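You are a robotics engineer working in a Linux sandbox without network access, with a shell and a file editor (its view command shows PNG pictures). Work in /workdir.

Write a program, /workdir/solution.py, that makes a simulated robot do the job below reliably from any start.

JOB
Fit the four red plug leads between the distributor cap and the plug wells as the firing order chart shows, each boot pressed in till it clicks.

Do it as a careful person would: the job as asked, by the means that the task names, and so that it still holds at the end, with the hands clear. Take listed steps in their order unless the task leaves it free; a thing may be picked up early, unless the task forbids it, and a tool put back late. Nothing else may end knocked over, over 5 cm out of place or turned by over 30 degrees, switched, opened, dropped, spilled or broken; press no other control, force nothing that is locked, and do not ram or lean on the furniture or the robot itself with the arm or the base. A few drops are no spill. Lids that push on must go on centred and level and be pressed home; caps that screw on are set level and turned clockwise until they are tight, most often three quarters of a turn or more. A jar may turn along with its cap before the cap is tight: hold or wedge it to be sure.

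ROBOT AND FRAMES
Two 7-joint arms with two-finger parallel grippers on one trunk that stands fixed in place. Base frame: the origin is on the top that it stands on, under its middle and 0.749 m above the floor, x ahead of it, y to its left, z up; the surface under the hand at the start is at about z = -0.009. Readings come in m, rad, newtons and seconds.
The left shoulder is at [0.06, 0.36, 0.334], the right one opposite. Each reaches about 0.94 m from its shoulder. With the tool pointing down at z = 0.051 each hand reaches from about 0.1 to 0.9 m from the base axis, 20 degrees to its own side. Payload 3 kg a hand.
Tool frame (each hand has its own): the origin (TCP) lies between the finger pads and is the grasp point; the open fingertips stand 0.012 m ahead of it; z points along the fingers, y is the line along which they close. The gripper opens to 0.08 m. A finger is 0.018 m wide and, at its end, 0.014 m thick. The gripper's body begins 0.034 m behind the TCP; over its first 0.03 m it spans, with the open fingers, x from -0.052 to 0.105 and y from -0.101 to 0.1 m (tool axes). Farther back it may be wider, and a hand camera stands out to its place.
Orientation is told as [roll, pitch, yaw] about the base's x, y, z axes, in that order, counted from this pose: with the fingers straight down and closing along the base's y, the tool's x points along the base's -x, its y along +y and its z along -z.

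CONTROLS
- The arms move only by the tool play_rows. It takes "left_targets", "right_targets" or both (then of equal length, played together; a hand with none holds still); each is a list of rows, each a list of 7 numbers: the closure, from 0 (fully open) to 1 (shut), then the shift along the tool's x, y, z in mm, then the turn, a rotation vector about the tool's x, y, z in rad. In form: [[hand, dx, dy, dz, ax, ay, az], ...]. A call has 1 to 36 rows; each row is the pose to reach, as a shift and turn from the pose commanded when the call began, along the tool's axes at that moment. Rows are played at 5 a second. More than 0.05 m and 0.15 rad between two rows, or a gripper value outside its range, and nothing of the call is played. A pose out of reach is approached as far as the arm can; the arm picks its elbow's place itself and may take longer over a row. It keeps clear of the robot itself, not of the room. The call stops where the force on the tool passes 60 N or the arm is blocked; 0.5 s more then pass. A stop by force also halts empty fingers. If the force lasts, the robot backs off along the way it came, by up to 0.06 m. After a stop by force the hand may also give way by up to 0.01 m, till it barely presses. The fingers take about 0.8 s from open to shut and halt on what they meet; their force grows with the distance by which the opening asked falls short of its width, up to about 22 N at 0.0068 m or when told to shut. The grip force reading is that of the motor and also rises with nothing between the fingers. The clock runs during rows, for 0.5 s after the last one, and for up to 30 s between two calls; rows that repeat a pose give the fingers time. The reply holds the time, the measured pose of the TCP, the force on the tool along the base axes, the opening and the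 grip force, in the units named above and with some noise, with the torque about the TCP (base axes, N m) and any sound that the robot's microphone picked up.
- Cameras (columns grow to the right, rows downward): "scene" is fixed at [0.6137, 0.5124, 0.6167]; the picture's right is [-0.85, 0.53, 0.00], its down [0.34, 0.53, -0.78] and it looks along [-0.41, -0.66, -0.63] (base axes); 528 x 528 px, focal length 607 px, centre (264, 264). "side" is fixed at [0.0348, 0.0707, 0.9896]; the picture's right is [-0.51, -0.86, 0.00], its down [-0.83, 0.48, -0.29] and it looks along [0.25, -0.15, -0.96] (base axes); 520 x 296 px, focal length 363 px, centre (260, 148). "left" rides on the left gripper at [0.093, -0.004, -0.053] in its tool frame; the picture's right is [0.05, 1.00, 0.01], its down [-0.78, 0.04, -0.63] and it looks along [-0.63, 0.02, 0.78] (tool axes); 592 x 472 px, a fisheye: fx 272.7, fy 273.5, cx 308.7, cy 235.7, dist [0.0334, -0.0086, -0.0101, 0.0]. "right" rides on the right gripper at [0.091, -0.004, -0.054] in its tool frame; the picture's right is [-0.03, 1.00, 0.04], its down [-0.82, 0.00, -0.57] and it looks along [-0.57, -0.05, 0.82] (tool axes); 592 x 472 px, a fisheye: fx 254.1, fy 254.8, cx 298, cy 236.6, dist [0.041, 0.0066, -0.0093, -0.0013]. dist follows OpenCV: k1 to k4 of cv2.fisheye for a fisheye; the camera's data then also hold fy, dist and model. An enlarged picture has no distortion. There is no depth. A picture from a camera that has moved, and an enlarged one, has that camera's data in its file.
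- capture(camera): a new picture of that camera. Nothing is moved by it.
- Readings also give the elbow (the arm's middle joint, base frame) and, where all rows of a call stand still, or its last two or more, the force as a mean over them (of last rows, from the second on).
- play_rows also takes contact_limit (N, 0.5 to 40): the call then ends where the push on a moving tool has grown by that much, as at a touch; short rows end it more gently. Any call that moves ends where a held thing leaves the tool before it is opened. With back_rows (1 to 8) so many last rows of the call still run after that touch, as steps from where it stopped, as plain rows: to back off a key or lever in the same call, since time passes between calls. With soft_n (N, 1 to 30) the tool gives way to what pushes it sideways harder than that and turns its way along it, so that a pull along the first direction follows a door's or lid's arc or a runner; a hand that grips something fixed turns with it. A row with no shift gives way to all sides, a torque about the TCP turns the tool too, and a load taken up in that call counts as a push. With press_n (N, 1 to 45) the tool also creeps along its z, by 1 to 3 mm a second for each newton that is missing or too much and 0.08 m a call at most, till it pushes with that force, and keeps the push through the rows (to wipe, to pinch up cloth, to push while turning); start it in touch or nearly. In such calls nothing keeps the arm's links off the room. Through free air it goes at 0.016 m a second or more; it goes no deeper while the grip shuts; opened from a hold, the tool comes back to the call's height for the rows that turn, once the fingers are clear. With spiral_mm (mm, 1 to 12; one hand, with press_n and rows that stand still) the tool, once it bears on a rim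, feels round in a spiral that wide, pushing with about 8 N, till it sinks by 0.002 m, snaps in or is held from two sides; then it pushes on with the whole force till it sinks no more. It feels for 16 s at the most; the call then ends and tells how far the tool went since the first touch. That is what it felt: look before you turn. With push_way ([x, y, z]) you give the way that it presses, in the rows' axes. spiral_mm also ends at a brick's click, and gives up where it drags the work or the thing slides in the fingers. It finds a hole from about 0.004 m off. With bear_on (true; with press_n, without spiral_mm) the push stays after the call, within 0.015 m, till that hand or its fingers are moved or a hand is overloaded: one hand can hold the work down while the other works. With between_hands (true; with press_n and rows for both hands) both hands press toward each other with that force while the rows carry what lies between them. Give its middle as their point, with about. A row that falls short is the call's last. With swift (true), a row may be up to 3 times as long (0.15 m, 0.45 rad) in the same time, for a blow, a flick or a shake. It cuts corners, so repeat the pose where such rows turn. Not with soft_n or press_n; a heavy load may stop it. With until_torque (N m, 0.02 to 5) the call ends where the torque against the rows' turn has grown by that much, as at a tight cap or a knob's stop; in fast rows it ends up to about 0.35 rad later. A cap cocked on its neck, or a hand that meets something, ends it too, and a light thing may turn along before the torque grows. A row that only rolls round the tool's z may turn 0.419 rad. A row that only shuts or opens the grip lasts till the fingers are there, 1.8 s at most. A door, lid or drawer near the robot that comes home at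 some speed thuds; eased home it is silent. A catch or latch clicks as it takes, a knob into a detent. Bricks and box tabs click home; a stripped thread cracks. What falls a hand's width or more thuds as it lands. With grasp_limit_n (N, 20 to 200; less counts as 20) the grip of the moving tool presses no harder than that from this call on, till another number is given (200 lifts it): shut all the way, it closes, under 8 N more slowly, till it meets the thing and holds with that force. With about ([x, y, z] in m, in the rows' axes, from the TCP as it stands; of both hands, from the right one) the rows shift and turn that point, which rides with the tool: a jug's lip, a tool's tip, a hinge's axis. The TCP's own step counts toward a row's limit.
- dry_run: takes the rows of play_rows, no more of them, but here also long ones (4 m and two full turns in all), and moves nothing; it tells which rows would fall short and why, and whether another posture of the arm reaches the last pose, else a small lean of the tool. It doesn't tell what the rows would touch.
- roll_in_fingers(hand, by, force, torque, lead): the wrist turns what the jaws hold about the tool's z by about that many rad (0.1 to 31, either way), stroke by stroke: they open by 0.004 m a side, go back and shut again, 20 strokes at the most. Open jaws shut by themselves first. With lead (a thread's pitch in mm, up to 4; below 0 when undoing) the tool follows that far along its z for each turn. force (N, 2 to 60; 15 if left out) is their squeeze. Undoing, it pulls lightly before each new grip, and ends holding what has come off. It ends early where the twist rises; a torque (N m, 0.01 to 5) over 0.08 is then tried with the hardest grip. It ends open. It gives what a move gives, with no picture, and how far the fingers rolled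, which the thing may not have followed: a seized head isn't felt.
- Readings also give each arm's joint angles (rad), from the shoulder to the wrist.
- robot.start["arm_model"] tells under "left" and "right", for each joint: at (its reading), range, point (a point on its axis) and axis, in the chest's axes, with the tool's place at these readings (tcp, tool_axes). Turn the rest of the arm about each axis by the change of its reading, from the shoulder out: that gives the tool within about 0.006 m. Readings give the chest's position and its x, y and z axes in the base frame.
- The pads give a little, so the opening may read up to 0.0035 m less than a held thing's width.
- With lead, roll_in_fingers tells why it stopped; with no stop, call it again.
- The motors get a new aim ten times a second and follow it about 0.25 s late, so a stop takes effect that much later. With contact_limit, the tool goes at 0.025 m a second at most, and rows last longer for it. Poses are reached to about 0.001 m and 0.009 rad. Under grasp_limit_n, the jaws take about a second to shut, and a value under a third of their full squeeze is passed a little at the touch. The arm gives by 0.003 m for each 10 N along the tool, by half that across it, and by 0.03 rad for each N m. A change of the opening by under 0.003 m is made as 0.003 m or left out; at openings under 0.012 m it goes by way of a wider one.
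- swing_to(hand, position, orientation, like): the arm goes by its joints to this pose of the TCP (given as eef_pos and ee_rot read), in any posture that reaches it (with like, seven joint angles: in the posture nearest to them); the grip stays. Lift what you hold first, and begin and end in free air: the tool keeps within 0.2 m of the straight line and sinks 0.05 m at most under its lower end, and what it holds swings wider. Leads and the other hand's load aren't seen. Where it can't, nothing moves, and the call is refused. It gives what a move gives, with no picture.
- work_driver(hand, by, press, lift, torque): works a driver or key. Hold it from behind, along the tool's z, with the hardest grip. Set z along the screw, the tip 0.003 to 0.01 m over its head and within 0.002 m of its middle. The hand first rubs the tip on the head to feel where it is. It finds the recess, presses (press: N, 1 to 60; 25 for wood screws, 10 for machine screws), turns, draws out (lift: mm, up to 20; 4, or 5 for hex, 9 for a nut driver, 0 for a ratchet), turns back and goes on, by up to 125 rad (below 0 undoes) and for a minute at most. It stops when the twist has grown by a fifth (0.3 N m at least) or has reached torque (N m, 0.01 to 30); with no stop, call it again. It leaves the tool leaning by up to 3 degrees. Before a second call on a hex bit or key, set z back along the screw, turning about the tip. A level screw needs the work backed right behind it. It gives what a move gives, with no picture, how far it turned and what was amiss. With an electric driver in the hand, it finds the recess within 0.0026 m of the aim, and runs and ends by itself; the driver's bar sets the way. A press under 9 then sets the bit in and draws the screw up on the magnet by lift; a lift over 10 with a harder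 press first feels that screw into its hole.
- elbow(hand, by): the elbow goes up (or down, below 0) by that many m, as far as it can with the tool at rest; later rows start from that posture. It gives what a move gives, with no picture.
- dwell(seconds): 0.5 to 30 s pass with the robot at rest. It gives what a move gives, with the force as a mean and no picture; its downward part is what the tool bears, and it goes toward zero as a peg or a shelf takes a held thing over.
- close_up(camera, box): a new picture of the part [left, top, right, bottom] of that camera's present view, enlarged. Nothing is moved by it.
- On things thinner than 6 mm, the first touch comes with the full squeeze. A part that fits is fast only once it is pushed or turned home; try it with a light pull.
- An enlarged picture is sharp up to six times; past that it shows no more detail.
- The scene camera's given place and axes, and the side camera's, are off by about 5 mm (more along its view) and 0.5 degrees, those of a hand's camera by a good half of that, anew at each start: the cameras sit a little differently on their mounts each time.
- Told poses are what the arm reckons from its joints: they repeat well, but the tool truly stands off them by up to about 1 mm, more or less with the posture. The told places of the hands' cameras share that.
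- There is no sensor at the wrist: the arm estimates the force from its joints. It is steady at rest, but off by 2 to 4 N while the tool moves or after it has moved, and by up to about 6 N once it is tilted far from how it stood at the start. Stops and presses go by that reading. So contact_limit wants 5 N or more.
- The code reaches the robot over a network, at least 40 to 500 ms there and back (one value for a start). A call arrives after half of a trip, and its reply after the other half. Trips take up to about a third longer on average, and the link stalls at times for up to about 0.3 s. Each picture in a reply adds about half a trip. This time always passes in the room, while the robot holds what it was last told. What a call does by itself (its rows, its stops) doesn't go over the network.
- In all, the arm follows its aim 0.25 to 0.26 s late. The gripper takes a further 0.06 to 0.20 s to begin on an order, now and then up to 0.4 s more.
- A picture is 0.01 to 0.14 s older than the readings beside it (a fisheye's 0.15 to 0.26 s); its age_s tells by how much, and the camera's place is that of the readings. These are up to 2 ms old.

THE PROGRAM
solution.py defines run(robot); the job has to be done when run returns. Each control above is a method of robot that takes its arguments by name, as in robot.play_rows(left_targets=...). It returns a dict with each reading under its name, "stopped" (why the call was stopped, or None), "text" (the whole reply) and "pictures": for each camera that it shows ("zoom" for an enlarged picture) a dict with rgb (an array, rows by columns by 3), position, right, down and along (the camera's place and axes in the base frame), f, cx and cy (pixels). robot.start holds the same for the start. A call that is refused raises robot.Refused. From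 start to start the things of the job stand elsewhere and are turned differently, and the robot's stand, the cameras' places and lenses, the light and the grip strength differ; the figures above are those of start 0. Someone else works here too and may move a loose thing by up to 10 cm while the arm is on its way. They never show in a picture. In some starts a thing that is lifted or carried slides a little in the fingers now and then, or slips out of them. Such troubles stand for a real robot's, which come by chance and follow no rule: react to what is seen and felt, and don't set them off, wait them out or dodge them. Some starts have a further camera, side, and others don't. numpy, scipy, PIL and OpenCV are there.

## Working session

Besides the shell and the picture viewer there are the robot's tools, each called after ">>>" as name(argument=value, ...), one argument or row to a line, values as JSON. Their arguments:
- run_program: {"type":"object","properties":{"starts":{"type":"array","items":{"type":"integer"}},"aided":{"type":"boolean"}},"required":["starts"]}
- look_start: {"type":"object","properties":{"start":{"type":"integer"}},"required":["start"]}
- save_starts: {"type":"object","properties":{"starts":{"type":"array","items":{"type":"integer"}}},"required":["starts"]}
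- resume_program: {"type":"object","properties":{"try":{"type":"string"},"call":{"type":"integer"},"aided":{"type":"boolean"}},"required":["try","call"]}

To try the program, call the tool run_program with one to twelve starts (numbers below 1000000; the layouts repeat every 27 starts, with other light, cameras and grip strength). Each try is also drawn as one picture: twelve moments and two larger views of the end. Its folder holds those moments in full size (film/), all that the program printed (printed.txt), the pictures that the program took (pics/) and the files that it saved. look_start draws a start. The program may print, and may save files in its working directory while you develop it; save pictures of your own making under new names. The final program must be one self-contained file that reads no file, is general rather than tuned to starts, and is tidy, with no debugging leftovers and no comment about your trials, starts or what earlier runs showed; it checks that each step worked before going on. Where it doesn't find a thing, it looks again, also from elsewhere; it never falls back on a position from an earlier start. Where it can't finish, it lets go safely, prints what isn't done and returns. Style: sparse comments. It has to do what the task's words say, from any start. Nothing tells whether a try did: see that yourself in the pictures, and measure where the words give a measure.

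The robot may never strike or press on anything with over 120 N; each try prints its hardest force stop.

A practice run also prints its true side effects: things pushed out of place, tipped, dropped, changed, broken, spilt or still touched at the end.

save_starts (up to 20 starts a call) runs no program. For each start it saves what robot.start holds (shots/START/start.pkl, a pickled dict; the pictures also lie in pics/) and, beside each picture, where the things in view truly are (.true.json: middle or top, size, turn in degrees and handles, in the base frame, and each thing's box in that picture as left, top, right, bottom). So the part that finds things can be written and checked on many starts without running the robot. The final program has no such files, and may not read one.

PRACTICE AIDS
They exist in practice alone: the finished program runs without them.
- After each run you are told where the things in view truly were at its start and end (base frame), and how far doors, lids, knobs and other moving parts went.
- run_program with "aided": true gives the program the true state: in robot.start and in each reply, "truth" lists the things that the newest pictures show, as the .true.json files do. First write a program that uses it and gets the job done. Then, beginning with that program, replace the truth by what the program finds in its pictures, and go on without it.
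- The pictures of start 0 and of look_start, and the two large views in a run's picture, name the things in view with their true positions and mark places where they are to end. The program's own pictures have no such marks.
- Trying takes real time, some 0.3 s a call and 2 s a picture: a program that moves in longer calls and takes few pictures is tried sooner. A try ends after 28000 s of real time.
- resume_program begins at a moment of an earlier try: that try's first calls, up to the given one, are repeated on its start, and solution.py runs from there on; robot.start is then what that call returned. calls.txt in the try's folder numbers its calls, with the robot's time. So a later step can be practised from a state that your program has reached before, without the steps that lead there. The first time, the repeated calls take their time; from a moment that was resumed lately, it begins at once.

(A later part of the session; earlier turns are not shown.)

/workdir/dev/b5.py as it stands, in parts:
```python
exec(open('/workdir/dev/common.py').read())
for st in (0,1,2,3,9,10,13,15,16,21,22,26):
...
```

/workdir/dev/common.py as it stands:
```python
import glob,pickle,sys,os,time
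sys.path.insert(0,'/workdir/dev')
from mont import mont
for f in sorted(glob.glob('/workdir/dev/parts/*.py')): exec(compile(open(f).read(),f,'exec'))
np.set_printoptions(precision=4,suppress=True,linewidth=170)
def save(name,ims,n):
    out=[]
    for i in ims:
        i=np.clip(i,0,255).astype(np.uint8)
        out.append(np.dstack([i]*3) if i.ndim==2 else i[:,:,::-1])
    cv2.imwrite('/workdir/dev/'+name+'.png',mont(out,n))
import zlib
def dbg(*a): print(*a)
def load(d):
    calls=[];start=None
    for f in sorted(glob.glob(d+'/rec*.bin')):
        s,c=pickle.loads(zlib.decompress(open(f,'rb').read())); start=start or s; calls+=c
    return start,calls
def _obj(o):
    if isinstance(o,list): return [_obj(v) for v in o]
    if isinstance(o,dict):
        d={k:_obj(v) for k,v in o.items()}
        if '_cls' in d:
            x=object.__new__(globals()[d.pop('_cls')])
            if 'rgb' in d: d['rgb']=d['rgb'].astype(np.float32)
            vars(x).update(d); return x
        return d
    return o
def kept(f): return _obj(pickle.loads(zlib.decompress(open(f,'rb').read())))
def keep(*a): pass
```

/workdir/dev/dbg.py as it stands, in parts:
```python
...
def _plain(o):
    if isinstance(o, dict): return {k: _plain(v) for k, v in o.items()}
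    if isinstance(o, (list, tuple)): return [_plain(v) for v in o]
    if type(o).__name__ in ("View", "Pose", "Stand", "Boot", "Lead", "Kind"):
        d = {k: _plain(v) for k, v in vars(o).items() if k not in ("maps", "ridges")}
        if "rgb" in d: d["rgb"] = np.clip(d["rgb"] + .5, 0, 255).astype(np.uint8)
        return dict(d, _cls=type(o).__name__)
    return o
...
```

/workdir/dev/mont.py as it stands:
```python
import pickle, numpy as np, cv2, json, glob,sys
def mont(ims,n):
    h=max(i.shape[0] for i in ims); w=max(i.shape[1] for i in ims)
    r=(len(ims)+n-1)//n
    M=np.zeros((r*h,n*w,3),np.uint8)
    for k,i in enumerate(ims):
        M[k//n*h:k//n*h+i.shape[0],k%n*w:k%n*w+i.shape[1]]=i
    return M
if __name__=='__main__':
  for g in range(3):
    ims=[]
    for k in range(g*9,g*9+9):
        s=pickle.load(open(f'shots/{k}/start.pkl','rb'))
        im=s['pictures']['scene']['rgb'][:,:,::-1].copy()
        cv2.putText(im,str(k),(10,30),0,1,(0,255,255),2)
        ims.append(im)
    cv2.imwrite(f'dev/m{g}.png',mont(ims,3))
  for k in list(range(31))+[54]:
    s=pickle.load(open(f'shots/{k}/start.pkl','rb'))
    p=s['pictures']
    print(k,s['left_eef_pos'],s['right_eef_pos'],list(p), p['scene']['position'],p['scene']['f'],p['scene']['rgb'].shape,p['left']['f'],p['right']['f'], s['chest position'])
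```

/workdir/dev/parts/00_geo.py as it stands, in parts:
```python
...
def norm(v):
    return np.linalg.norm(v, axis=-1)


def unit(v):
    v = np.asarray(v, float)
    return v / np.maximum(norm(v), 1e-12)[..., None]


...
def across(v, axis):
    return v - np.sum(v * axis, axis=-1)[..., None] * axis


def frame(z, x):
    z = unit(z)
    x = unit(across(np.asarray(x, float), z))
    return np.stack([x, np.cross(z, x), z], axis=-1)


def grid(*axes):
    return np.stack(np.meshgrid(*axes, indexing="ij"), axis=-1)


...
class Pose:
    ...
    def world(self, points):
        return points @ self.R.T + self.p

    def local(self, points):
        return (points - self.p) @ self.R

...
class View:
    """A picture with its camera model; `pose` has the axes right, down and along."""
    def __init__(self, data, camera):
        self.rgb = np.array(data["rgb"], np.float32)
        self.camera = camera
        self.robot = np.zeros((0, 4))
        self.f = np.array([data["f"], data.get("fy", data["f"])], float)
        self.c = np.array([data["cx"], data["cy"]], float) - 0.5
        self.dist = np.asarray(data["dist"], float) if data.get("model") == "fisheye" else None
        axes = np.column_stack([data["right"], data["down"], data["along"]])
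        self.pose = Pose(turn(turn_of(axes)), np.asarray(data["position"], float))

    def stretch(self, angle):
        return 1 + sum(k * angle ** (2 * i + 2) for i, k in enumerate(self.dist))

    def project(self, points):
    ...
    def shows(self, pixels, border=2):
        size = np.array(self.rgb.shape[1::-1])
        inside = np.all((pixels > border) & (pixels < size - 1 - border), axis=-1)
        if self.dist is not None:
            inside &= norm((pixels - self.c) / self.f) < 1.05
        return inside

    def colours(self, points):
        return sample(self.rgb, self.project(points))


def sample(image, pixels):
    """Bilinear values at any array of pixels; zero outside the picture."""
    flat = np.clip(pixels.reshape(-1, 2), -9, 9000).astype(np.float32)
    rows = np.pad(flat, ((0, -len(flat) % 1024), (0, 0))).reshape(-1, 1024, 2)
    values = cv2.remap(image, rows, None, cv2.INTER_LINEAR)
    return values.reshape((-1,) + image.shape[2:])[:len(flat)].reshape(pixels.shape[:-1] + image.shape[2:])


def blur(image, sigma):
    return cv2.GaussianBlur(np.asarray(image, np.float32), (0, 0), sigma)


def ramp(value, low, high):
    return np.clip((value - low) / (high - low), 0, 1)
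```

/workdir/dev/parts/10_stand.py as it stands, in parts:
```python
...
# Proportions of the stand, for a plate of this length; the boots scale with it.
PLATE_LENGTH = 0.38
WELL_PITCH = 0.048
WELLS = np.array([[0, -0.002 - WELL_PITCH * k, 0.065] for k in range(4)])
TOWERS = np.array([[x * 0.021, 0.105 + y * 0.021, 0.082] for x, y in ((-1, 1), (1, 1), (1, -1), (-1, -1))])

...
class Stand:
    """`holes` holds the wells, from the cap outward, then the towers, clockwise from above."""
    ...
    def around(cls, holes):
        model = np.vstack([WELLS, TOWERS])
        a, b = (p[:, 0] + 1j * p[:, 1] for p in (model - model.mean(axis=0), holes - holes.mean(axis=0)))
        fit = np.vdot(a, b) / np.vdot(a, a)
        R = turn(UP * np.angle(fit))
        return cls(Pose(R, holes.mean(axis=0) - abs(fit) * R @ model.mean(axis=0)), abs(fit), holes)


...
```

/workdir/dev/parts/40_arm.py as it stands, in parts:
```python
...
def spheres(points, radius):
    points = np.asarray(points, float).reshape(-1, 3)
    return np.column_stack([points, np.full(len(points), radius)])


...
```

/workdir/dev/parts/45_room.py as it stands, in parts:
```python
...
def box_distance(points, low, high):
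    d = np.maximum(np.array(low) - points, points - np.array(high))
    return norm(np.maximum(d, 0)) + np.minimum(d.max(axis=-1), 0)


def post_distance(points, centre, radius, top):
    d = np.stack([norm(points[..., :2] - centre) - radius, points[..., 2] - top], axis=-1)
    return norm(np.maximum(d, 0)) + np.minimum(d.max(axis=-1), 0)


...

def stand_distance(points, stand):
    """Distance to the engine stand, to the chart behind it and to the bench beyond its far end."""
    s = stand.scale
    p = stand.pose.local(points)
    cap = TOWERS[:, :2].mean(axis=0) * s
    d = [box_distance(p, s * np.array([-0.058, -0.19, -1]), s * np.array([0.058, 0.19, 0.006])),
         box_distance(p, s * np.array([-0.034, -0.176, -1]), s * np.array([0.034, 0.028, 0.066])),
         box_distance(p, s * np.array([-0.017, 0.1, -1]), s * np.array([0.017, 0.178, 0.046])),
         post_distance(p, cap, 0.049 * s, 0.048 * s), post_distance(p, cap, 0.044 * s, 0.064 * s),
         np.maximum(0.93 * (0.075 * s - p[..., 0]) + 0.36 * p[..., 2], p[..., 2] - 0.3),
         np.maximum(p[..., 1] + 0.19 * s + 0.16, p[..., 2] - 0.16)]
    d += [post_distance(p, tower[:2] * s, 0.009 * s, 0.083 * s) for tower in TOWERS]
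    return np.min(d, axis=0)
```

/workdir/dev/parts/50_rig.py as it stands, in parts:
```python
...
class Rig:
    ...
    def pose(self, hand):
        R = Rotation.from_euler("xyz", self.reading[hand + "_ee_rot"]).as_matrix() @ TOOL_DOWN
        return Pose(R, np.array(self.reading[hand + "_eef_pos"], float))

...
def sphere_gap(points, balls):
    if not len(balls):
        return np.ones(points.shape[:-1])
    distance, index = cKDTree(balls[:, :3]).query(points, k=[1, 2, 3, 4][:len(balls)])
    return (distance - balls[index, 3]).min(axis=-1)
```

View /workdir/dev/v.png

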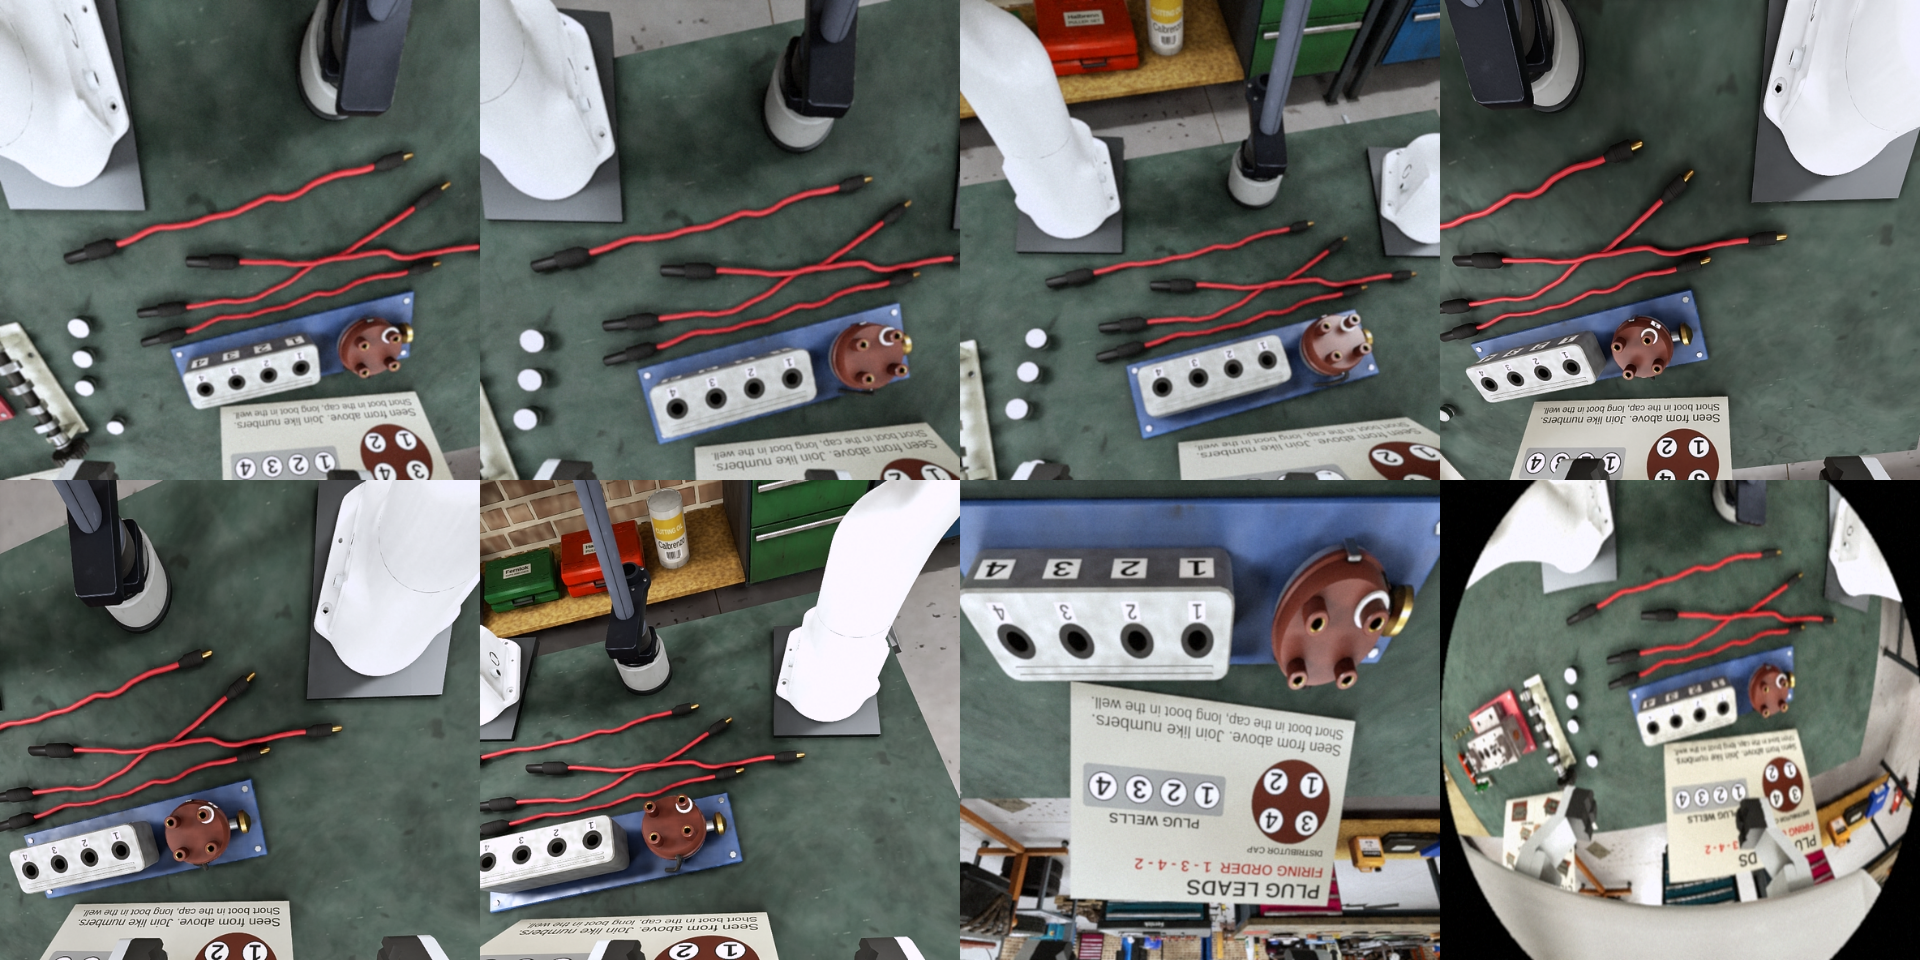

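```bash
cd /workdir && python3 - <<'E'
f='dev/parts/10_stand.py';s=open(f).read()
s=s.replace("WELL_PITCH = 0.048\n","").replace("[[0, -0.002 - WELL_PITCH * k, 0.065] for k in range(4)]","[[0, -0.0015 - 0.048 * k, 0.0615] for k in range(4)]")
s=s.replace("[[x * 0.021, 0.105 + y * 0.021, 0.082]","[[x * 0.0208, 0.1043 + y * 0.0208, 0.0777]").replace("PLATE_LENGTH = 0.38","PLATE_LENGTH = 0.383")
open(f,'w').write(s)
f='dev/parts/00_geo.py';s=open(f).read()
s=s.replace('''        return 1 + sum(k * angle ** (2 * i + 2) for i, k in enumerate(self.dist))''','''        return 1 + sum(k * angle ** (2 * i + 2) for i, k in enumerate(self.dist) if k)''')
s=s.replace('''    return np.linalg.norm(v, axis=-1)''','''    return np.sqrt(np.einsum("...i,...i", v, v))''')
s=s.replace('''        inside = np.all((pixels > border) & (pixels < size - 1 - border), axis=-1)
''','''        inside = (pixels > border) & (pixels < size - 1 - border)
        inside = inside[..., 0] & inside[..., 1]
''')
open(f,'w').write(s)
E
cat > dev/parts/20_see.py <<'E'


# ---------------------------------------------------------------- cables

CABLE_RADIUS = 0.0035
RIDGE_SCALES = np.array([1.6, 2.6, 4.2, 6.8])


def fused(wide, enlarged):
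    """One picture with the field of the first and the detail of the second."""
    axes = dict(zip(("right", "down", "along"), wide.pose.R.T))
    view = View(dict(axes, rgb=0, position=wide.pose.p, f=400, cx=420, cy=350, model="fisheye", dist=[0]), wide.camera)
    points = view.pose.p + view.rays(grid(np.arange(640), np.arange(840))[..., ::-1])
    pixels = enlarged.project(points)
    view.rgb = np.where(enlarged.shows(pixels)[..., None], sample(enlarged.rgb, pixels), wide.colours(points))
    view.robot = wide.robot
    return view


def unhidden(view):
    """Mask of the pixels that the robot does not cover."""
    rows, columns = view.rgb.shape[:2]
    pixels = grid(np.arange(3.5, rows, 8), np.arange(3.5, columns, 8))[..., ::-1]
    centres, radii = view.robot[:, :3] - view.pose.p, view.robot[:, 3]
    ahead = norm(centres) > radii + 0.015
    covered = view.rays(pixels) @ centres[ahead].T > np.sqrt(norm(centres[ahead]) ** 2 - radii[ahead] ** 2)
    return cv2.resize(np.float32(view.shows(pixels) & ~covered.any(axis=-1)), (columns, rows))


def features(view):
    """Channels that are high on rubber, on brass, on red cable and wherever the view is free."""
    if view.maps is None:
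        r, g, b = np.moveaxis(view.rgb, -1, 0)
        light = view.rgb.max(axis=-1) + 1.5 * np.maximum(0, blur(g - (r + b) / 2, 1))
        brass = 0.85 * g - b - 0.5 * np.maximum(0, r - 1.35 * g) - np.maximum(0, g - r)
        view.maps = np.dstack([-light, np.maximum(brass, 0), np.maximum(r - 1.2 * np.maximum(g, b), 0) / 3, unhidden(view)])
    return view.maps


def ridges(view):
    """How much each pixel looks like the middle of a red cable, at four apparent widths; -1 where hidden."""
    if view.ridges is None:
        red, free = features(view)[..., 2], features(view)[..., 3]
        layers = []
        for sigma in RIDGE_SCALES:
            smooth = blur(red, sigma)
            xx, yy, xy = (cv2.Sobel(smooth, -1, *order) / 4 for order in ((2, 0), (0, 2), (1, 1)))
            bend = sigma ** 2 * (np.hypot((xx - yy) / 2, xy) - (xx + yy) / 2)
            layers.append(np.where(free > 0.9, np.tanh(np.maximum(bend, 0) / 11) * ramp(red, 8, 20), -1))
        view.ridges = np.dstack(layers).astype(np.float32)
    return view.ridges


def cable_seen(view, points):
    values = sample(ridges(view) + 1, view.project(points)) - 1
    size = 0.65 * CABLE_RADIUS * view.f[0] / norm(points - view.pose.p)
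    layer = np.searchsorted(np.sqrt(RIDGE_SCALES[1:] * RIDGE_SCALES[:-1]), size)
    return np.take_along_axis(values, layer[..., None], axis=-1)[..., 0]


def cable_score(views, points):
    values = np.array([cable_seen(view, points) for view in views])
    return np.maximum(values, 0).sum(axis=0) / np.maximum(np.sum(values >= 0, axis=0), 0.6 * len(views))


def thinned(points, cell):
    """Indices of the first point in each cell of space, in their order."""
    return np.sort(np.unique(np.floor(points / cell).astype(np.int64) @ [1, 1 << 16, 1 << 32], return_index=True)[1])


def cable_cloud(views, stand):
    """Points on the cables' middle lines."""
    heights = stand.table + np.arange(0.001, 0.33, 0.0025)
    found, scores = [], []
    for view in views:
        ridge = ridges(view)[..., :3].max(axis=-1)
        pixels = np.argwhere((ridge > 0.5) & (ridge > ndimage.maximum_filter(ridge, 3) - 0.02))[::3, ::-1]
        rays = view.rays(pixels)
        rays = rays[rays[:, 2] < -0.3]
        points = view.pose.p + rays[:, None] * ((heights - view.pose.p[2]) / rays[:, 2:])[..., None]
        misses = np.zeros(points.shape[:2])
        for other in views:
            alive = misses < 2
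            misses[alive] += np.abs(cable_seen(other, points[alive])) < 0.1 if alive.any() else 0
        score = np.zeros(points.shape[:2])
        if np.any(misses < 2):
            score[misses < 2] = cable_score(views, points[misses < 2])
        found.append(points[np.arange(len(points)), score.argmax(axis=1)])
        scores.append(score.max(axis=1))
    found, scores = np.vstack(found), np.concatenate(scores)
    found = found[np.argsort(-scores)[:np.sum(scores > 0.55)]]
    found = found[stand_distance(found, stand) > 0.001]
    found = found[thinned(found, 0.003)]
    return found[cKDTree(found).query_ball_point(found, 0.012, return_length=True) > 3]


# ---------------------------------------------------------------- boots

@dataclass
class Kind:
    """A boot's outline, as radii at distances from its tip: chamfer, plug, body and cone."""
    name: str
    chamfer: float
    plug: float
    body: float
    length: float
    plug_radius: float
    radius: float
    root_radius: float

    def scaled(self, s):
        return Kind(self.name, *(s * v for v in list(vars(self).values())[1:]))


SHORT = Kind("short", 0.0018, 0.012, 0.034, 0.044, 0.0035, 0.0078, 0.0042)
LONG = Kind("long", 0.002, 0.03, 0.06, 0.07, 0.007, 0.01, 0.0048)


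@dataclass
class Boot:
    """`way` points from the cable to the tip."""
    kind: Kind
    tip: np.ndarray
    way: np.ndarray
    score: float = 0.0
    hole: int = None

    def at(self, distance):
        return self.tip - np.multiply.outer(distance, self.way)

    @property
    def root(self):
        return self.at(self.kind.length)

    @property
    def middle(self):
        return self.at((self.kind.plug + self.kind.body) / 2)

    def balls(self):
        k = self.kind
        plug = np.linspace(k.plug_radius, k.plug, 4)
        body = np.linspace(k.plug + 0.004, k.body, 6)
        return np.vstack([spheres(self.at(plug), k.plug_radius), spheres(self.at(body), k.radius)])

    def moved(self, pose):
        return Boot(self.kind, pose.world(self.tip), pose.R @ self.way, self.score)


def outline(kind, tips, ways, eye, margin):
    """Points just inside and outside the edges that boots show to an eye, and the channel that tells them apart."""
    k = kind
    ahead = np.sum((tips - eye) * ways, axis=1)[:, None]
    toward = across(eye - tips, ways)
    reach = np.maximum(norm(toward), 1e-3)[:, None]
    toward = toward / reach
    sideways = np.cross(ways, toward)
    plug = int(k.name == "short")
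    slope = (k.root_radius - k.radius) / (k.length - k.body)
    sides = [(t, k.plug_radius, 0, plug) for t in np.linspace(1.5 * k.chamfer, 0.75 * k.plug, 4 - plug)]
    sides += [(t, k.radius, 0, 0) for t in np.linspace(k.plug + 0.001, k.body - 0.001, 5)]
    sides += [((k.body + k.length) / 2, (k.radius + k.root_radius) / 2, slope, 0), (k.length + 0.006, CABLE_RADIUS, 0, 2)]
    edges = [(t, r, np.clip((r + m * (ahead - t)) / reach, -1, 1), 0, 1, channel) for t, r, m, channel in sides]
    behind = np.sign(ahead - k.plug)
    blunt = np.abs(ahead) > reach
    edges += [(k.chamfer * blunt, k.plug_radius - k.chamfer * ~blunt, np.sign(ahead) * c, -1, 0, plug) for c in (0.99, 0.85)]
    edges += [(k.plug, k.radius, behind * (0.5 + 0.2 * plug), -1, 0.3, 0)]
    edges += [(k.length, k.root_radius, c + 0 * ahead, -1, 0, 2) for c in (0.99, 0.93)]
    edges += [(k.plug, np.where(behind > 0, k.radius, k.plug_radius), 0.98 + 0 * ahead, 1, 0, 1)] * plug
    t, r, cos, along, out, channel = (np.hstack([np.broadcast_to(v, ahead.shape) for v in column] * 2)[..., None]
                                      for column in zip(*edges))
    sin = np.sqrt(1 - cos ** 2) * np.repeat([1, -1], len(edges))[:, None]
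    radial = cos * toward[:, None] + sin * sideways[:, None]
    points = tips[:, None] - t * ways[:, None] + r * radial
    step = margin * (out * radial - along * ways[:, None])
    return np.stack([points - step, points + step]), channel[0, :, 0]


def boot_scores(views, kind, tips, ways, margin):
    total = count = 0
    for view in views:
        sigma = max(0.7, round(0.6 * margin * view.f[0] / np.median(norm(tips - view.pose.p))))
        if sigma not in view.soft:
            view.soft[sigma] = blur(features(view), sigma)
        points, channel = outline(kind, tips, ways, view.pose.p, margin)
        values = sample(view.soft[sigma], view.project(points))
        inner, outer = values[:, :, np.arange(len(channel)), channel]
        contrast = np.maximum((inner - outer) / (np.abs(inner - outer) + 6), -0.3)
        contrast = np.where(channel == 0, np.minimum(contrast, ramp(inner, -130, -80)), contrast)
        free = values[..., 3].min(axis=0)
        total = total + np.mean(free * contrast + (1 - free) * 0.1, axis=1)
        count = count + np.mean(free + (1 - free) * 0.3, axis=1)
    return total / count


def best_views(views, point, count):
    def merit(view):
        return sample(features(view), view.project(point))[3] * view.f[0] / norm(point - view.pose.p)

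    return sorted(views, key=merit)[-count:]


def fit_boot(views, boot, shift, tilt, margins=(0.003, 0.002, 0.0013, 0.0013), tries=150):
    """The pose near a guess that best matches the pictures; shift and tilt are the spreads searched, per axis."""
    random = np.random.default_rng(1)
    half = boot.kind.length / 2
    mean = np.concatenate([boot.at(half), boot.way])
    root = np.diag(np.concatenate([np.broadcast_to(shift, 3), np.broadcast_to(tilt, 3)]))
    covariance = root @ root
    for margin in np.repeat(margins, 2):
        x = np.vstack([mean, random.multivariate_normal(mean, covariance, tries)])
        x[:, 3:] = unit(x[:, 3:])
        scores = boot_scores(views, boot.kind, x[:, :3] + half * x[:, 3:], x[:, 3:], margin)
        best = x[np.argsort(-scores)[:12]]
        covariance = 0.85 * (best - mean).T @ (best - mean) / len(best) + 0.1 * covariance
        mean, tries = best.mean(axis=0), min(tries, 150)
    way = unit(mean[3:])
    tip = mean[:3] + half * way
    return Boot(boot.kind, tip, way, boot_scores(views, boot.kind, tip[None], way[None], margins[-1])[0])


def find_boots(views, cloud, kinds, known):
    """The boots at the cables' ends, other than the known ones."""
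    tree = cKDTree(cloud)
    roots = cloud[thinned(cloud, 0.005)]
    ways = np.array([np.linalg.svd(cloud[near] - cloud[near].mean(axis=0), full_matrices=False)[2][0]
                     for near in tree.query_ball_point(roots, 0.016)])
    roots, ways = np.repeat(np.vstack([roots, roots]), 40, axis=0), np.repeat(np.vstack([ways, -ways]), 40, axis=0)
    random = np.random.default_rng(2)
    roots = roots + ways * random.uniform(0, 0.007, (len(ways), 1))
    ways = unit(ways + random.normal(0, 0.2, ways.shape))
    cores = roots[:, None] + ways[:, None] * np.array([[0.006], [0.016], [0.028]])
    values = np.array([sample(features(view), view.project(cores)) for view in views])
    light = np.sum(np.minimum(-values[..., 0], 110) * values[..., 3], axis=(0, 2)) + 110
    keep = np.argsort(light / (values[..., 3].sum(axis=(0, 2)) + 1))[:2500]
    roots, ways = roots[keep], ways[keep]
    candidates = []
    for kind in kinds:
        tips = roots + kind.length * ways
        scores = boot_scores(views, kind, tips, ways, 0.003)
        for boot in known:
            scores[norm(roots - boot.root) < 0.012] = -1
        for _ in range(10):
            k = scores.argmax()
            if scores[k] < 0.15:
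                break
            candidates.append(fit_boot(best_views(views, tips[k], 5), Boot(kind, tips[k], ways[k]), 0.002, 0.08, tries=80))
            scores[norm(roots - roots[k]) + 0.02 * norm(ways - ways[k]) < 0.022] = -1
    boots = []
    for boot in sorted(candidates, key=lambda boot: -boot.score):
        others = known + boots
        apart = all(sphere_gap(boot.balls()[:, :3], other.balls()).min() > 0 for other in others)
        DBG.append((boot.kind.name[0], round(float(boot.score), 2), apart))
        if boot.score > 0.3 and apart and sum(other.kind.name == boot.kind.name for other in others) < 4:
            boots.append(boot)
    return boots
E
python3 - <<'E'
f='/workdir/dev/parts/00_geo.py';s=open(f).read()
s=s.replace("        self.robot = np.zeros((0, 4))\n","        self.robot, self.maps, self.ridges, self.soft = np.zeros((0, 4)), None, None, {}\n")
open(f,'w').write(s)
f='/workdir/dev/common.py';s=open(f).read()
s=s.replace("d['rgb']=d['rgb'].astype(np.float32)","d.update(rgb=d['rgb'].astype(np.float32),maps=None,ridges=None,soft={})")
open(f,'w').write(s)
f='/workdir/dev/dbg.py';s=open(f).read()
s=s.replace('("maps", "ridges")','("maps", "ridges", "soft")')
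open(f,'w').write(s)
f='/workdir/dev/parts/45_room.py';s=open(f).read()
a=s.index("def stand_distance")
s=s[:a]+'''def stand_distance(points, stand):
    p = stand.pose.local(points) / stand.scale
    cap = TOWERS[:, :2].mean(axis=0)
    d = [box_distance(p, [-0.057, -0.19, -1], [0.057, 0.19, 0.005]),
         box_distance(p, [-0.034, -0.175, -1], [0.034, 0.027, 0.0615]),
         box_distance(p, [-0.017, 0.1, -1], [0.017, 0.177, 0.043]),
         post_distance(p, cap, 0.048, 0.045), post_distance(p, cap, 0.044, 0.061)]
    d += [post_distance(p, tower[:2], 0.008, 0.0785) for tower in TOWERS]
    return np.min(d, axis=0) * stand.scale


def backdrop_distance(points, stand):
    """Distance to the chart behind the stand and to the things on the bench beyond its far end."""
    p = stand.pose.local(points)
    return np.minimum(np.maximum(0.93 * (0.075 * stand.scale - p[..., 0]) + 0.36 * p[..., 2], p[..., 2] - 0.3),
                      np.maximum(p[..., 1] + 0.19 * stand.scale + 0.16, p[..., 2] - 0.16))
'''
open(f,'w').write(s)
E
cat > dev/b6.py <<'E'
exec(open('/workdir/dev/common.py').read())
IM=[]
def draw(cloud,boots,S,traces=()):
    im=np.zeros((330,560,3),np.uint8)
    def px(p): return (int(280-(p[1]-S.pose.p[1]-.03)*700),int(330-(p[0]-.0)*600))
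    for p in cloud: cv2.circle(im,px(p),1,(255,int(np.clip((p[2]-S.table-.003)*20000,0,255)),255*int(p[2]-S.table>.03)),-1)
    for b in boots: cv2.line(im,px(b.tip),px(b.root),(0,255,255) if b.kind.name=='short' else (0,255,0),3)
    for h in S.holes: cv2.circle(im,px(h),4,(200,200,200),1)
    for k,t in enumerate(traces): cv2.polylines(im,[np.array([px(p) for p in t])],0,[(80,120,255),(255,255,255),(0,255,120),(255,0,255)][k%4],1)
    return im
if __name__=='__main__':
  for st in map(int,sys.argv[1:]):
    d='runs/009_start%d/'%st
    D=kept(d+'data.bin'); S=Stand.around(D['stand'].holes); s,c=load(d)
    t0=time.time()
    V=[fused(a,b) for a,b in zip(D['scan'][::2],D['scan'][1::2])]; t1=time.time()
    cl=cable_cloud(V,S); t2=time.time(); DBG=[]
    B=find_boots(V,cl,[SHORT.scaled(S.scale),LONG.scaled(S.scale)],[]); t3=time.time()
    T=[t for t in s['truth'] if 'boot' in t['name']]
    E=[]
    for b in B:
        cc=b.at(b.kind.length/2); t=min(T,key=lambda t:norm(t['centre']-cc))
        yaw=(np.degrees(np.arctan2(-b.way[0],b.way[1]))-t['yaw']+90)%180-90
        E.append([*(cc-t['centre'])*1000,yaw,np.degrees(np.arcsin(b.way[2]))])
    print(st,len(V),len(cl),len(B),'t %.1f %.1f %.1f'%(t1-t0,t2-t1,t3-t2),'mean',np.mean(E,0).round(1),'max',np.abs(E).max(0).round(1),' '.join('%s%.2f'%x[:2] for x in DBG if x[2]),'|',max([x[1] for x in DBG if not x[2]]+[0]))
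    IM.append(draw(cl,B,S))
  save('v',IM,3)
E
python3 dev/b6.py 0 1 2 3 9 10 13 15 16 21 22 26
```

```text
0 6 998 8 t 0.6 0.8 1.3 mean [ 0.7 -0.7 -0.1 -0.8  3.3] max [ 4.7  1.7  1.  10.1  6.6] s0.73 l0.73 l0.73 s0.72 s0.72 l0.69 s0.68 l0.49 l0.38 s0.27 s0.21 | 0.71
1 6 1620 8 t 0.5 0.8 1.3 mean [-0.6  0.  -1.5  1.9  2.2] max [2.3 1.1 2.8 9.1 4.3] l0.74 l0.73 s0.71 s0.71 l0.69 s0.63 s0.61 l0.50 s0.27 | 0.51
2 6 1273 8 t 0.6 0.7 1.2 mean [ 0.8 -0.6 -1.2  0.7  3.3] max [1.5 2.4 1.9 4.4 4.3] l0.74 l0.74 l0.71 l0.69 s0.67 s0.63 s0.60 l0.57 s0.50 l0.39 s0.25 | 0.48
3 6 1559 8 t 0.5 0.7 1.1 mean [ 1.2 -1.4 -0.6  1.5  2.2] max [2.6 2.9 1.6 9.1 5.4] l0.75 l0.74 l0.72 l0.71 s0.69 s0.65 s0.65 s0.64 l0.44 l0.40 | 0.49
9 6 1345 8 t 0.5 0.7 1.2 mean [ 0.  -0.8 -1.1  0.8  3.8] max [1.8 2.  2.2 2.6 4.9] l0.69 s0.67 l0.66 s0.65 l0.61 s0.60 s0.57 l0.54 l0.31 s0.23 | 0.58
10 6 2253 8 t 0.6 0.8 1.3 mean [-0.1 -0.1 -0.5  0.3  3.1] max [0.7 1.  1.5 1.6 5.6] s0.75 l0.73 s0.72 s0.72 l0.70 s0.69 l0.65 l0.59 s0.26 | 0.55
13 6 1228 8 t 0.6 0.9 1.3 mean [ 0.1 -0.7  0.5 -0.3  3.5] max [0.8 2.3 1.  6.  5.8] l0.77 l0.77 l0.76 s0.75 l0.73 s0.72 s0.69 s0.69 l0.35 s0.33 s0.28 | 0.49
15 6 1692 8 t 0.6 0.8 1.4 mean [-1.  -1.8 -0.4 -1.8  2.8] max [ 1.6  3.2  1.4 12.2  4.9] s0.68 s0.68 s0.63 l0.63 l0.62 s0.62 l0.61 l0.42 l0.36 l0.32 s0.30 | 0.68
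16 6 1278 8 t 0.6 0.8 1.3 mean [-0.   0.9  0.9 -0.5  5.2] max [ 6.   6.3  2.3 11.2  8.7] s0.65 s0.65 s0.61 s0.55 l0.53 l0.52 l0.51 l0.45 l0.37 s0.34 s0.32 | 0.48
21 6 944 8 t 0.6 0.9 1.4 mean [ 0.6 -0.2 -0.3  0.5  2.5] max [1.8 2.2 1.8 0.9 4.4] l0.74 l0.73 s0.73 s0.72 s0.70 s0.68 l0.57 l0.55 l0.48 l0.44 s0.40 s0.26 | 0.5
22 6 1522 8 t 0.6 0.9 1.4 mean [-0.2 -1.2 -1.9  0.2  1.8] max [0.6 2.4 3.4 2.  3. ] l0.68 l0.65 l0.63 l0.61 s0.61 s0.57 s0.57 s0.50 l0.35 s0.31 | 0.48
26 6 1034 8 t 0.6 0.9 1.3 mean [-0.  -0.9 -3.6  0.1  3.3] max [0.6 1.9 4.4 1.1 6. ] l0.71 l0.71 s0.69 l0.68 l0.63 s0.62 s0.62 s0.57 s0.25 | 0.52
```

View /workdir/dev/v.png

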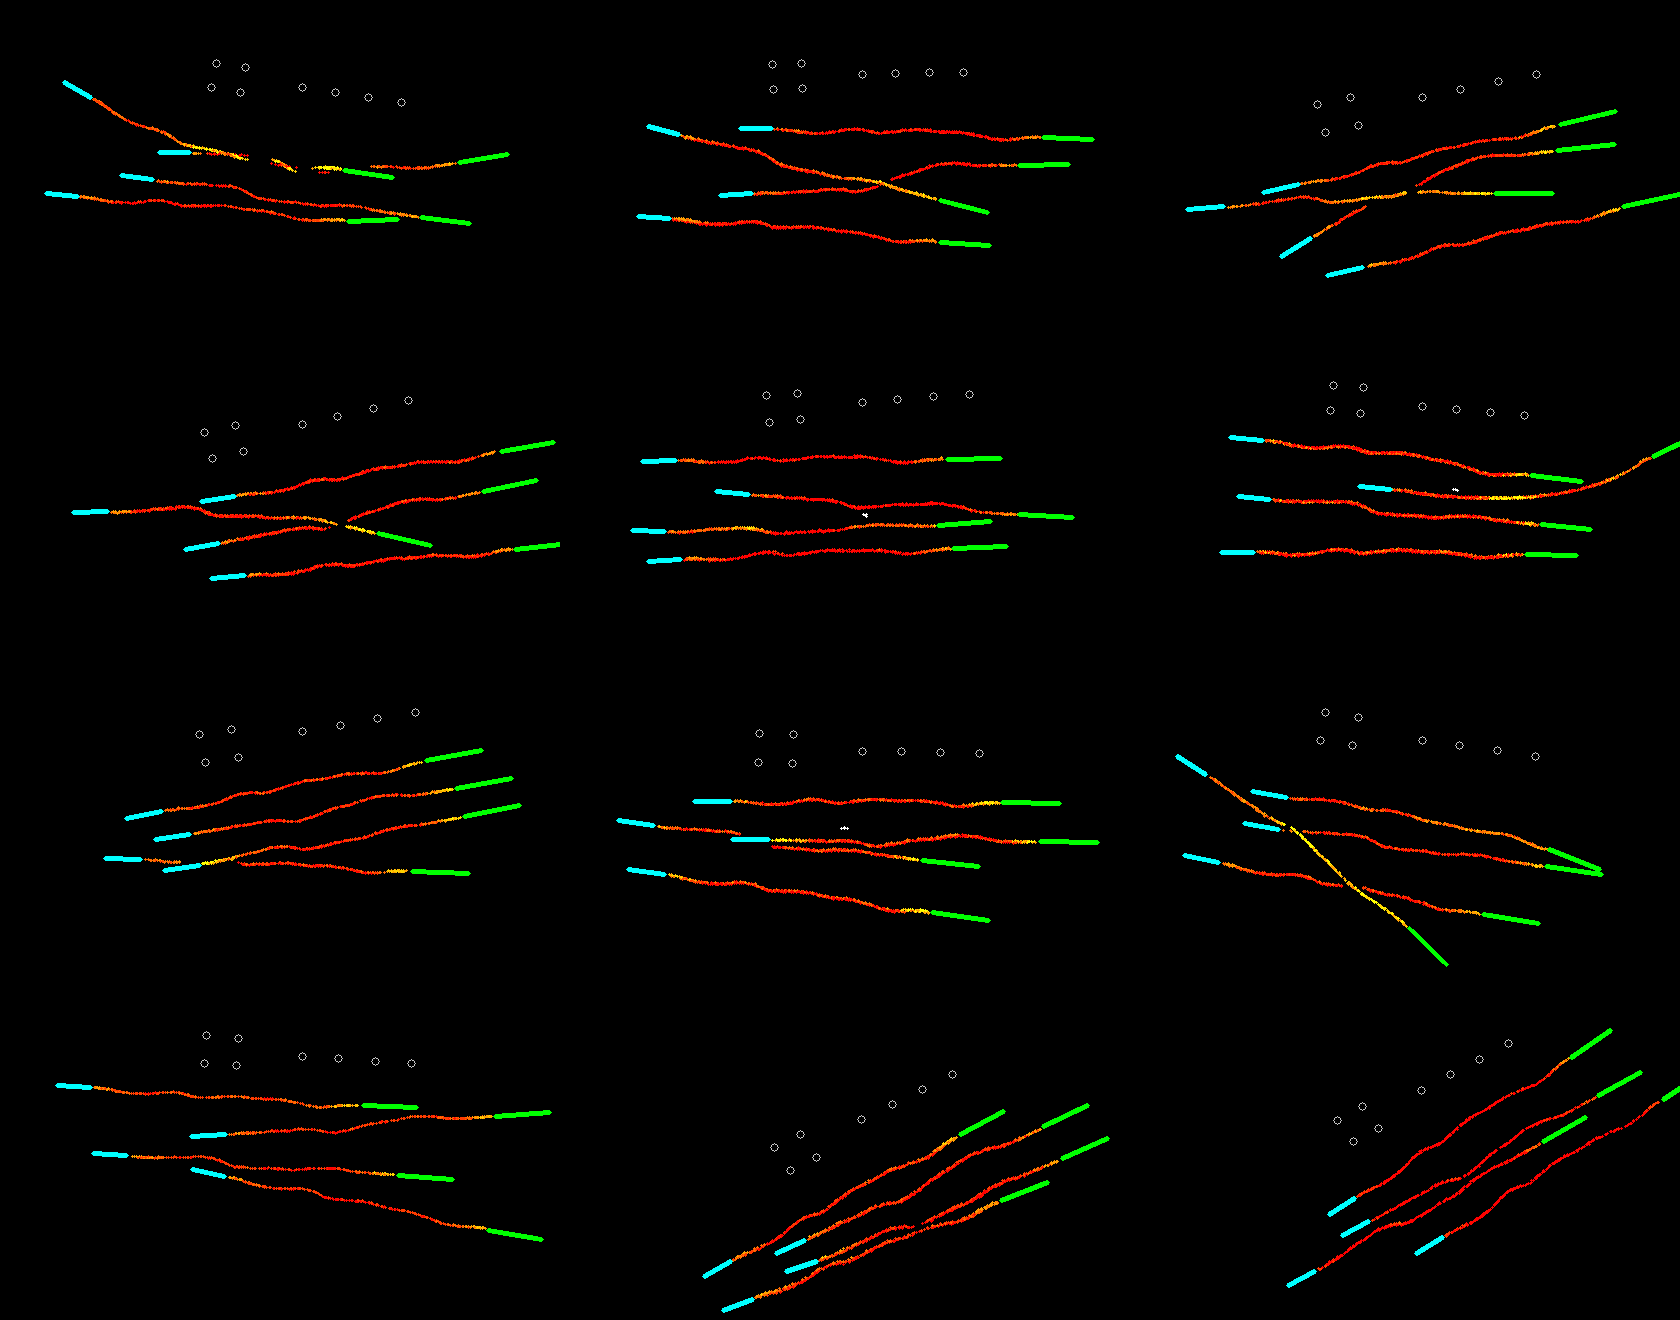

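```bash
cd /workdir && python3 - <<'E'
f='dev/parts/20_see.py';s=open(f).read()
s=s.replace('''            candidates.append(fit_boot(best_views(views, tips[k], 5), Boot(kind, tips[k], ways[k]), 0.002, 0.08, tries=80))
            scores[norm(roots - roots[k]) + 0.02 * norm(ways - ways[k]) < 0.022] = -1
''','''            near = best_views(views, tips[k], 5)
            fan = unit(ways[k] + random.normal(0, 0.15, (500, 3)))
            ends = roots[k] + random.normal(0, 0.0015, fan.shape) + kind.length * fan
            best = boot_scores(near, kind, ends, fan, 0.003).argmax()
            candidates.append(fit_boot(near, Boot(kind, ends[best], fan[best]), 0.002, 0.08))
            scores[norm(roots - roots[k]) + 0.02 * norm(ways - ways[k]) < 0.022] = -1
''')
s=s.replace('''        free = values[..., 3].min(axis=0)
''','''        contrast -= (channel != 2) * ramp(values[0, ..., 2], 15, 35) * 0.5
        free = values[..., 3].min(axis=0)
''')
s+='''

# ---------------------------------------------------------------- whole leads

STEP = 0.008


@dataclass
class Lead:
    short: Boot
    long: Boot
    line: np.ndarray

    @property
    def length(self):
        return norm(np.diff(self.line, axis=0)).sum()


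def follow_cable(views, start, ends, boots):
    """Smooth lines along red cable from one boot to any of the others, as (end, cost, line)."""
    random = np.random.default_rng(3)
    cover = np.vstack([boot.balls() for boot in boots])
    lines, ways, costs, arrivals = start.root[None, None], -start.way[None], np.zeros(1), []
    for _ in range(int(0.52 / STEP)):
        parent = random.integers(0, len(ways), 5000)
        new = unit(ways[parent] + random.normal(0, 0.2, (len(parent), 3)))
        points = lines[parent, -1] + STEP * new
        miss = 1 - ramp(cable_score(views, points), 0.15, 0.75)
        miss *= np.where(sphere_gap(points, cover) < 0.008, 0.5, 1)
        total = costs[parent] + miss + 1.5 * norm(new - ways[parent]) ** 2
        keep = np.argsort(total)
        keep = keep[thinned(points[keep] + 0.012 * new[keep], 0.004)[:250]]
        lines, ways, costs = np.hstack([lines[parent[keep]], points[keep, None]]), new[keep], total[keep]
        for k, end in enumerate(ends):
            off = lines[:, -1] - end.root
            final = costs + (norm(across(off, end.way)) / 0.004) ** 2 + 3 * norm(ways - end.way) ** 2
            final[norm(off) > STEP] = np.inf
            if final.min() < np.inf:
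                arrivals.append((k, final.min(), np.vstack([lines[final.argmin(), :-1], end.root])))
    return arrivals


def link_boots(views, boots, length=None):
    """Pair short and long boots along their cables, which are all of one length."""
    shorts, longs = ([boot for boot in boots if boot.kind.name == name] for name in ("short", "long"))
    options = [(i, j, cost / len(line), Lead(short, longs[j], line)) for i, short in enumerate(shorts)
               for j, cost, line in follow_cable(views, short, longs, boots)]
    if not options:
        return []
    if length is None:
        clearest = {i: lead.length for i, _, _, lead in sorted(options, key=lambda option: -option[2])}
        length = np.median(list(clearest.values()))
    costs, leads = np.ones((len(shorts), len(longs))), {}
    for i, j, cost, lead in options:
        cost += 0.1 * ((lead.length - length) / 0.025) ** 2
        if cost < costs[i, j]:
            costs[i, j], leads[i, j] = cost, lead
    DBG.append(costs.round(2))
    return [leads[pair] for pair in zip(*linear_sum_assignment(costs)) if costs[pair] < 0.7]
'''
open(f,'w').write(s)
f='dev/b6.py';s=open(f).read()
s=s.replace("    IM.append(draw(cl,B,S))","""    L=link_boots(V,B); print('    ',np.sort(DBG[-1].ravel())[:7],[round(float(l.length),3) for l in L],'%.1f'%(time.time()-t3))
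    IM.append(draw(cl,B,S,[l.line for l in L]))""")
open(f,'w').write(s)
E
python3 dev/b6.py 0 1 2 3 9 10 13 15 16 21 22 26
```

```text
0 6 998 8 t 0.7 0.9 2.2 mean [ 0.2 -0.8 -0.1 -1.7  3.2] max [ 0.9  2.   1.3 10.1  6.4] s0.73 l0.73 l0.73 s0.72 s0.72 l0.69 s0.68 l0.58 l0.37 s0.24 | 0.73
     [0.01 0.02 0.14 0.2  1.   1.   1.  ] [0.393, 0.395, 0.392, 0.395] 2.6
1 6 1620 8 t 0.6 0.9 2.1 mean [-0.6 -0.  -1.5  1.9  2.5] max [2.3 1.1 2.7 9.1 4.6] l0.74 l0.74 s0.71 s0.71 l0.69 s0.63 s0.61 l0.50 s0.22 | 0.51
     [0.02 0.02 0.02 0.03 1.   1.   1.  ] [0.394, 0.395, 0.395, 0.394] 2.8
2 6 1273 8 t 0.7 0.9 2.2 mean [ 0.8 -0.7 -1.4  0.8  3.1] max [1.5 2.4 1.7 4.6 4.3] l0.74 l0.74 l0.71 l0.70 s0.67 s0.63 s0.60 l0.57 s0.50 l0.37 | 0.48
     [0.07 0.13 0.15 0.19 1.   1.   1.  ] [0.392, 0.394, 0.395, 0.393] 2.8
3 6 1559 8 t 0.6 0.9 2.1 mean [ 1.2 -1.3 -0.5  1.4  2.2] max [3.  2.9 1.6 9.1 5. ] l0.75 l0.74 l0.73 l0.71 s0.69 s0.65 s0.65 s0.64 l0.43 s0.32 | 0.48
     [0.09 0.11 0.12 0.14 1.   1.   1.  ] [0.394, 0.395, 0.394, 0.395] 2.6
9 6 1345 8 t 0.6 0.9 2.2 mean [ 0.1 -0.8 -1.1  0.6  4. ] max [1.2 2.  2.4 2.4 6. ] l0.69 s0.67 l0.66 s0.65 l0.61 s0.60 s0.56 l0.54 l0.39 l0.27 s0.20 | 0.58
     [0.03 0.03 0.03 0.03 1.   1.   1.  ] [0.393, 0.394, 0.395, 0.395] 2.4
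10 6 2253 8 t 0.6 0.9 2.2 mean [-0.2 -0.  -0.5  0.3  2.9] max [0.8 0.8 1.4 1.6 5.5] s0.75 l0.73 s0.72 s0.72 l0.70 s0.69 l0.65 l0.59 l0.50 | 0.7
     [0.02 0.02 0.02 0.07 1.   1.   1.  ] [0.394, 0.394, 0.396, 0.395] 2.7
13 6 1228 8 t 0.6 0.8 2.1 mean [ 0.1 -0.7  0.6 -0.3  3.5] max [0.8 2.2 1.2 6.1 6.1] l0.77 l0.77 l0.76 s0.75 l0.73 s0.72 s0.69 s0.69 s0.33 s0.26 | 0.49
     [0.02 0.03 0.04 0.09 1.   1.   1.  ] [0.393, 0.393, 0.392, 0.396] 3.1
15 6 1692 8 t 0.7 0.9 2.2 mean [-1.  -1.8 -0.4 -1.6  3.1] max [ 1.6  3.2  1.5 11.7  5.4] s0.68 s0.68 s0.63 l0.63 l0.62 s0.62 l0.61 l0.42 l0.37 l0.34 s0.26 | 0.68
     [0.04 0.05 0.07 0.13 1.   1.   1.  ] [0.394, 0.393, 0.393, 0.393] 2.8
16 6 1278 8 t 0.6 0.9 2.2 mean [0.6 0.4 0.4 0.9 5.7] max [1.8 2.1 1.6 9.  8.7] s0.65 s0.65 s0.61 l0.59 s0.55 l0.54 l0.52 l0.52 s0.31 s0.26 | 0.5
     [0.03 0.06 0.07 0.08 0.51 1.   1.  ] [0.393, 0.393, 0.393, 0.393] 2.7
21 6 944 8 t 0.6 0.9 1.9 mean [ 0.6 -0.   0.   0.5  2.8] max [1.9 2.2 0.4 1.  5.6] l0.75 l0.74 s0.73 s0.72 s0.70 s0.68 l0.57 l0.55 l0.46 l0.42 s0.24 | 0.73
     [0.04 0.04 0.05 0.11 1.   1.   1.  ] [0.394, 0.391, 0.394, 0.395] 2.9
22 6 1522 8 t 0.6 0.9 2.2 mean [-0.2 -1.2 -1.9  0.2  2. ] max [0.6 2.3 3.2 1.9 3. ] l0.68 l0.65 l0.63 l0.61 s0.61 s0.57 s0.57 s0.50 l0.42 | 0.49
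     [0.05 0.06 0.08 0.11 1.   1.   1.  ] [0.396, 0.395, 0.396, 0.396] 2.6
26 6 1034 8 t 0.6 0.9 2.0 mean [ 0.  -0.9 -3.6  0.2  3.5] max [0.4 1.9 4.4 1.2 6.2] l0.71 l0.71 s0.69 l0.68 l0.63 s0.62 s0.62 s0.57 s0.23 | 0.52
     [0.18 0.2  0.21 0.23 1.   1.   1.  ] [0.396, 0.397, 0.394, 0.395] 2.4
```

```bash
cd /workdir && cat >> dev/common.py <<'E'
def overlay(v,b,size=220,R=.055):
    c=b.at(b.kind.length/2); A=frame(c-v.pose.p,v.pose.R[:,0]); g=np.linspace(-R,R,size)
    im=v.colours(c+grid(g,g)[...,::-1]@A[:,:2].T); im=np.ascontiguousarray(255*(np.clip(im,0,255)/255)**.6)
    p,ch=outline(b.kind,b.tip[None],b.way[None],v.pose.p,0)
    q=(p[0,0]-v.pose.p)@A; q=q[:,:2]/q[:,2:]*norm(c-v.pose.p)
    for (x,y),k in zip((q/R+1)/2*(size-1),ch): cv2.circle(im,(int(round(x)),int(round(y))),1,[(0,255,0),(0,0,255),(255,255,255)][k],-1)
    return im
E
cat > dev/b7.py <<'E'
exec(open('/workdir/dev/common.py').read())
IM=[]
for st in (0,1,15,16):
    d='runs/009_start%d/'%st
    D=kept(d+'data.bin'); S=Stand.around(D['stand'].holes); s,c=load(d)
    V=[fused(a,b) for a,b in zip(D['scan'][::2],D['scan'][1::2])]
    cl=cable_cloud(V,S); DBG=[]
    B=find_boots(V,cl,[SHORT.scaled(S.scale),LONG.scaled(S.scale)],[])
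    T=[t for t in s['truth'] if 'boot' in t['name']]
    def err(b):
        cc=b.at(b.kind.length/2); t=min(T,key=lambda t:norm(t['centre']-cc))
        return abs((np.degrees(np.arctan2(-b.way[0],b.way[1]))-t['yaw']+90)%180-90)
    b=max(B,key=err); print(b.score,err(b))
    IM+=[overlay(v,b) for v in V]
save('v',IM,6)
E
python3 dev/b7.py
```

```text
0.7290034 10.118649987212848
0.6939108 9.068350977409523
0.68088496 11.701824230367734
0.6522223 9.049837599324107
```

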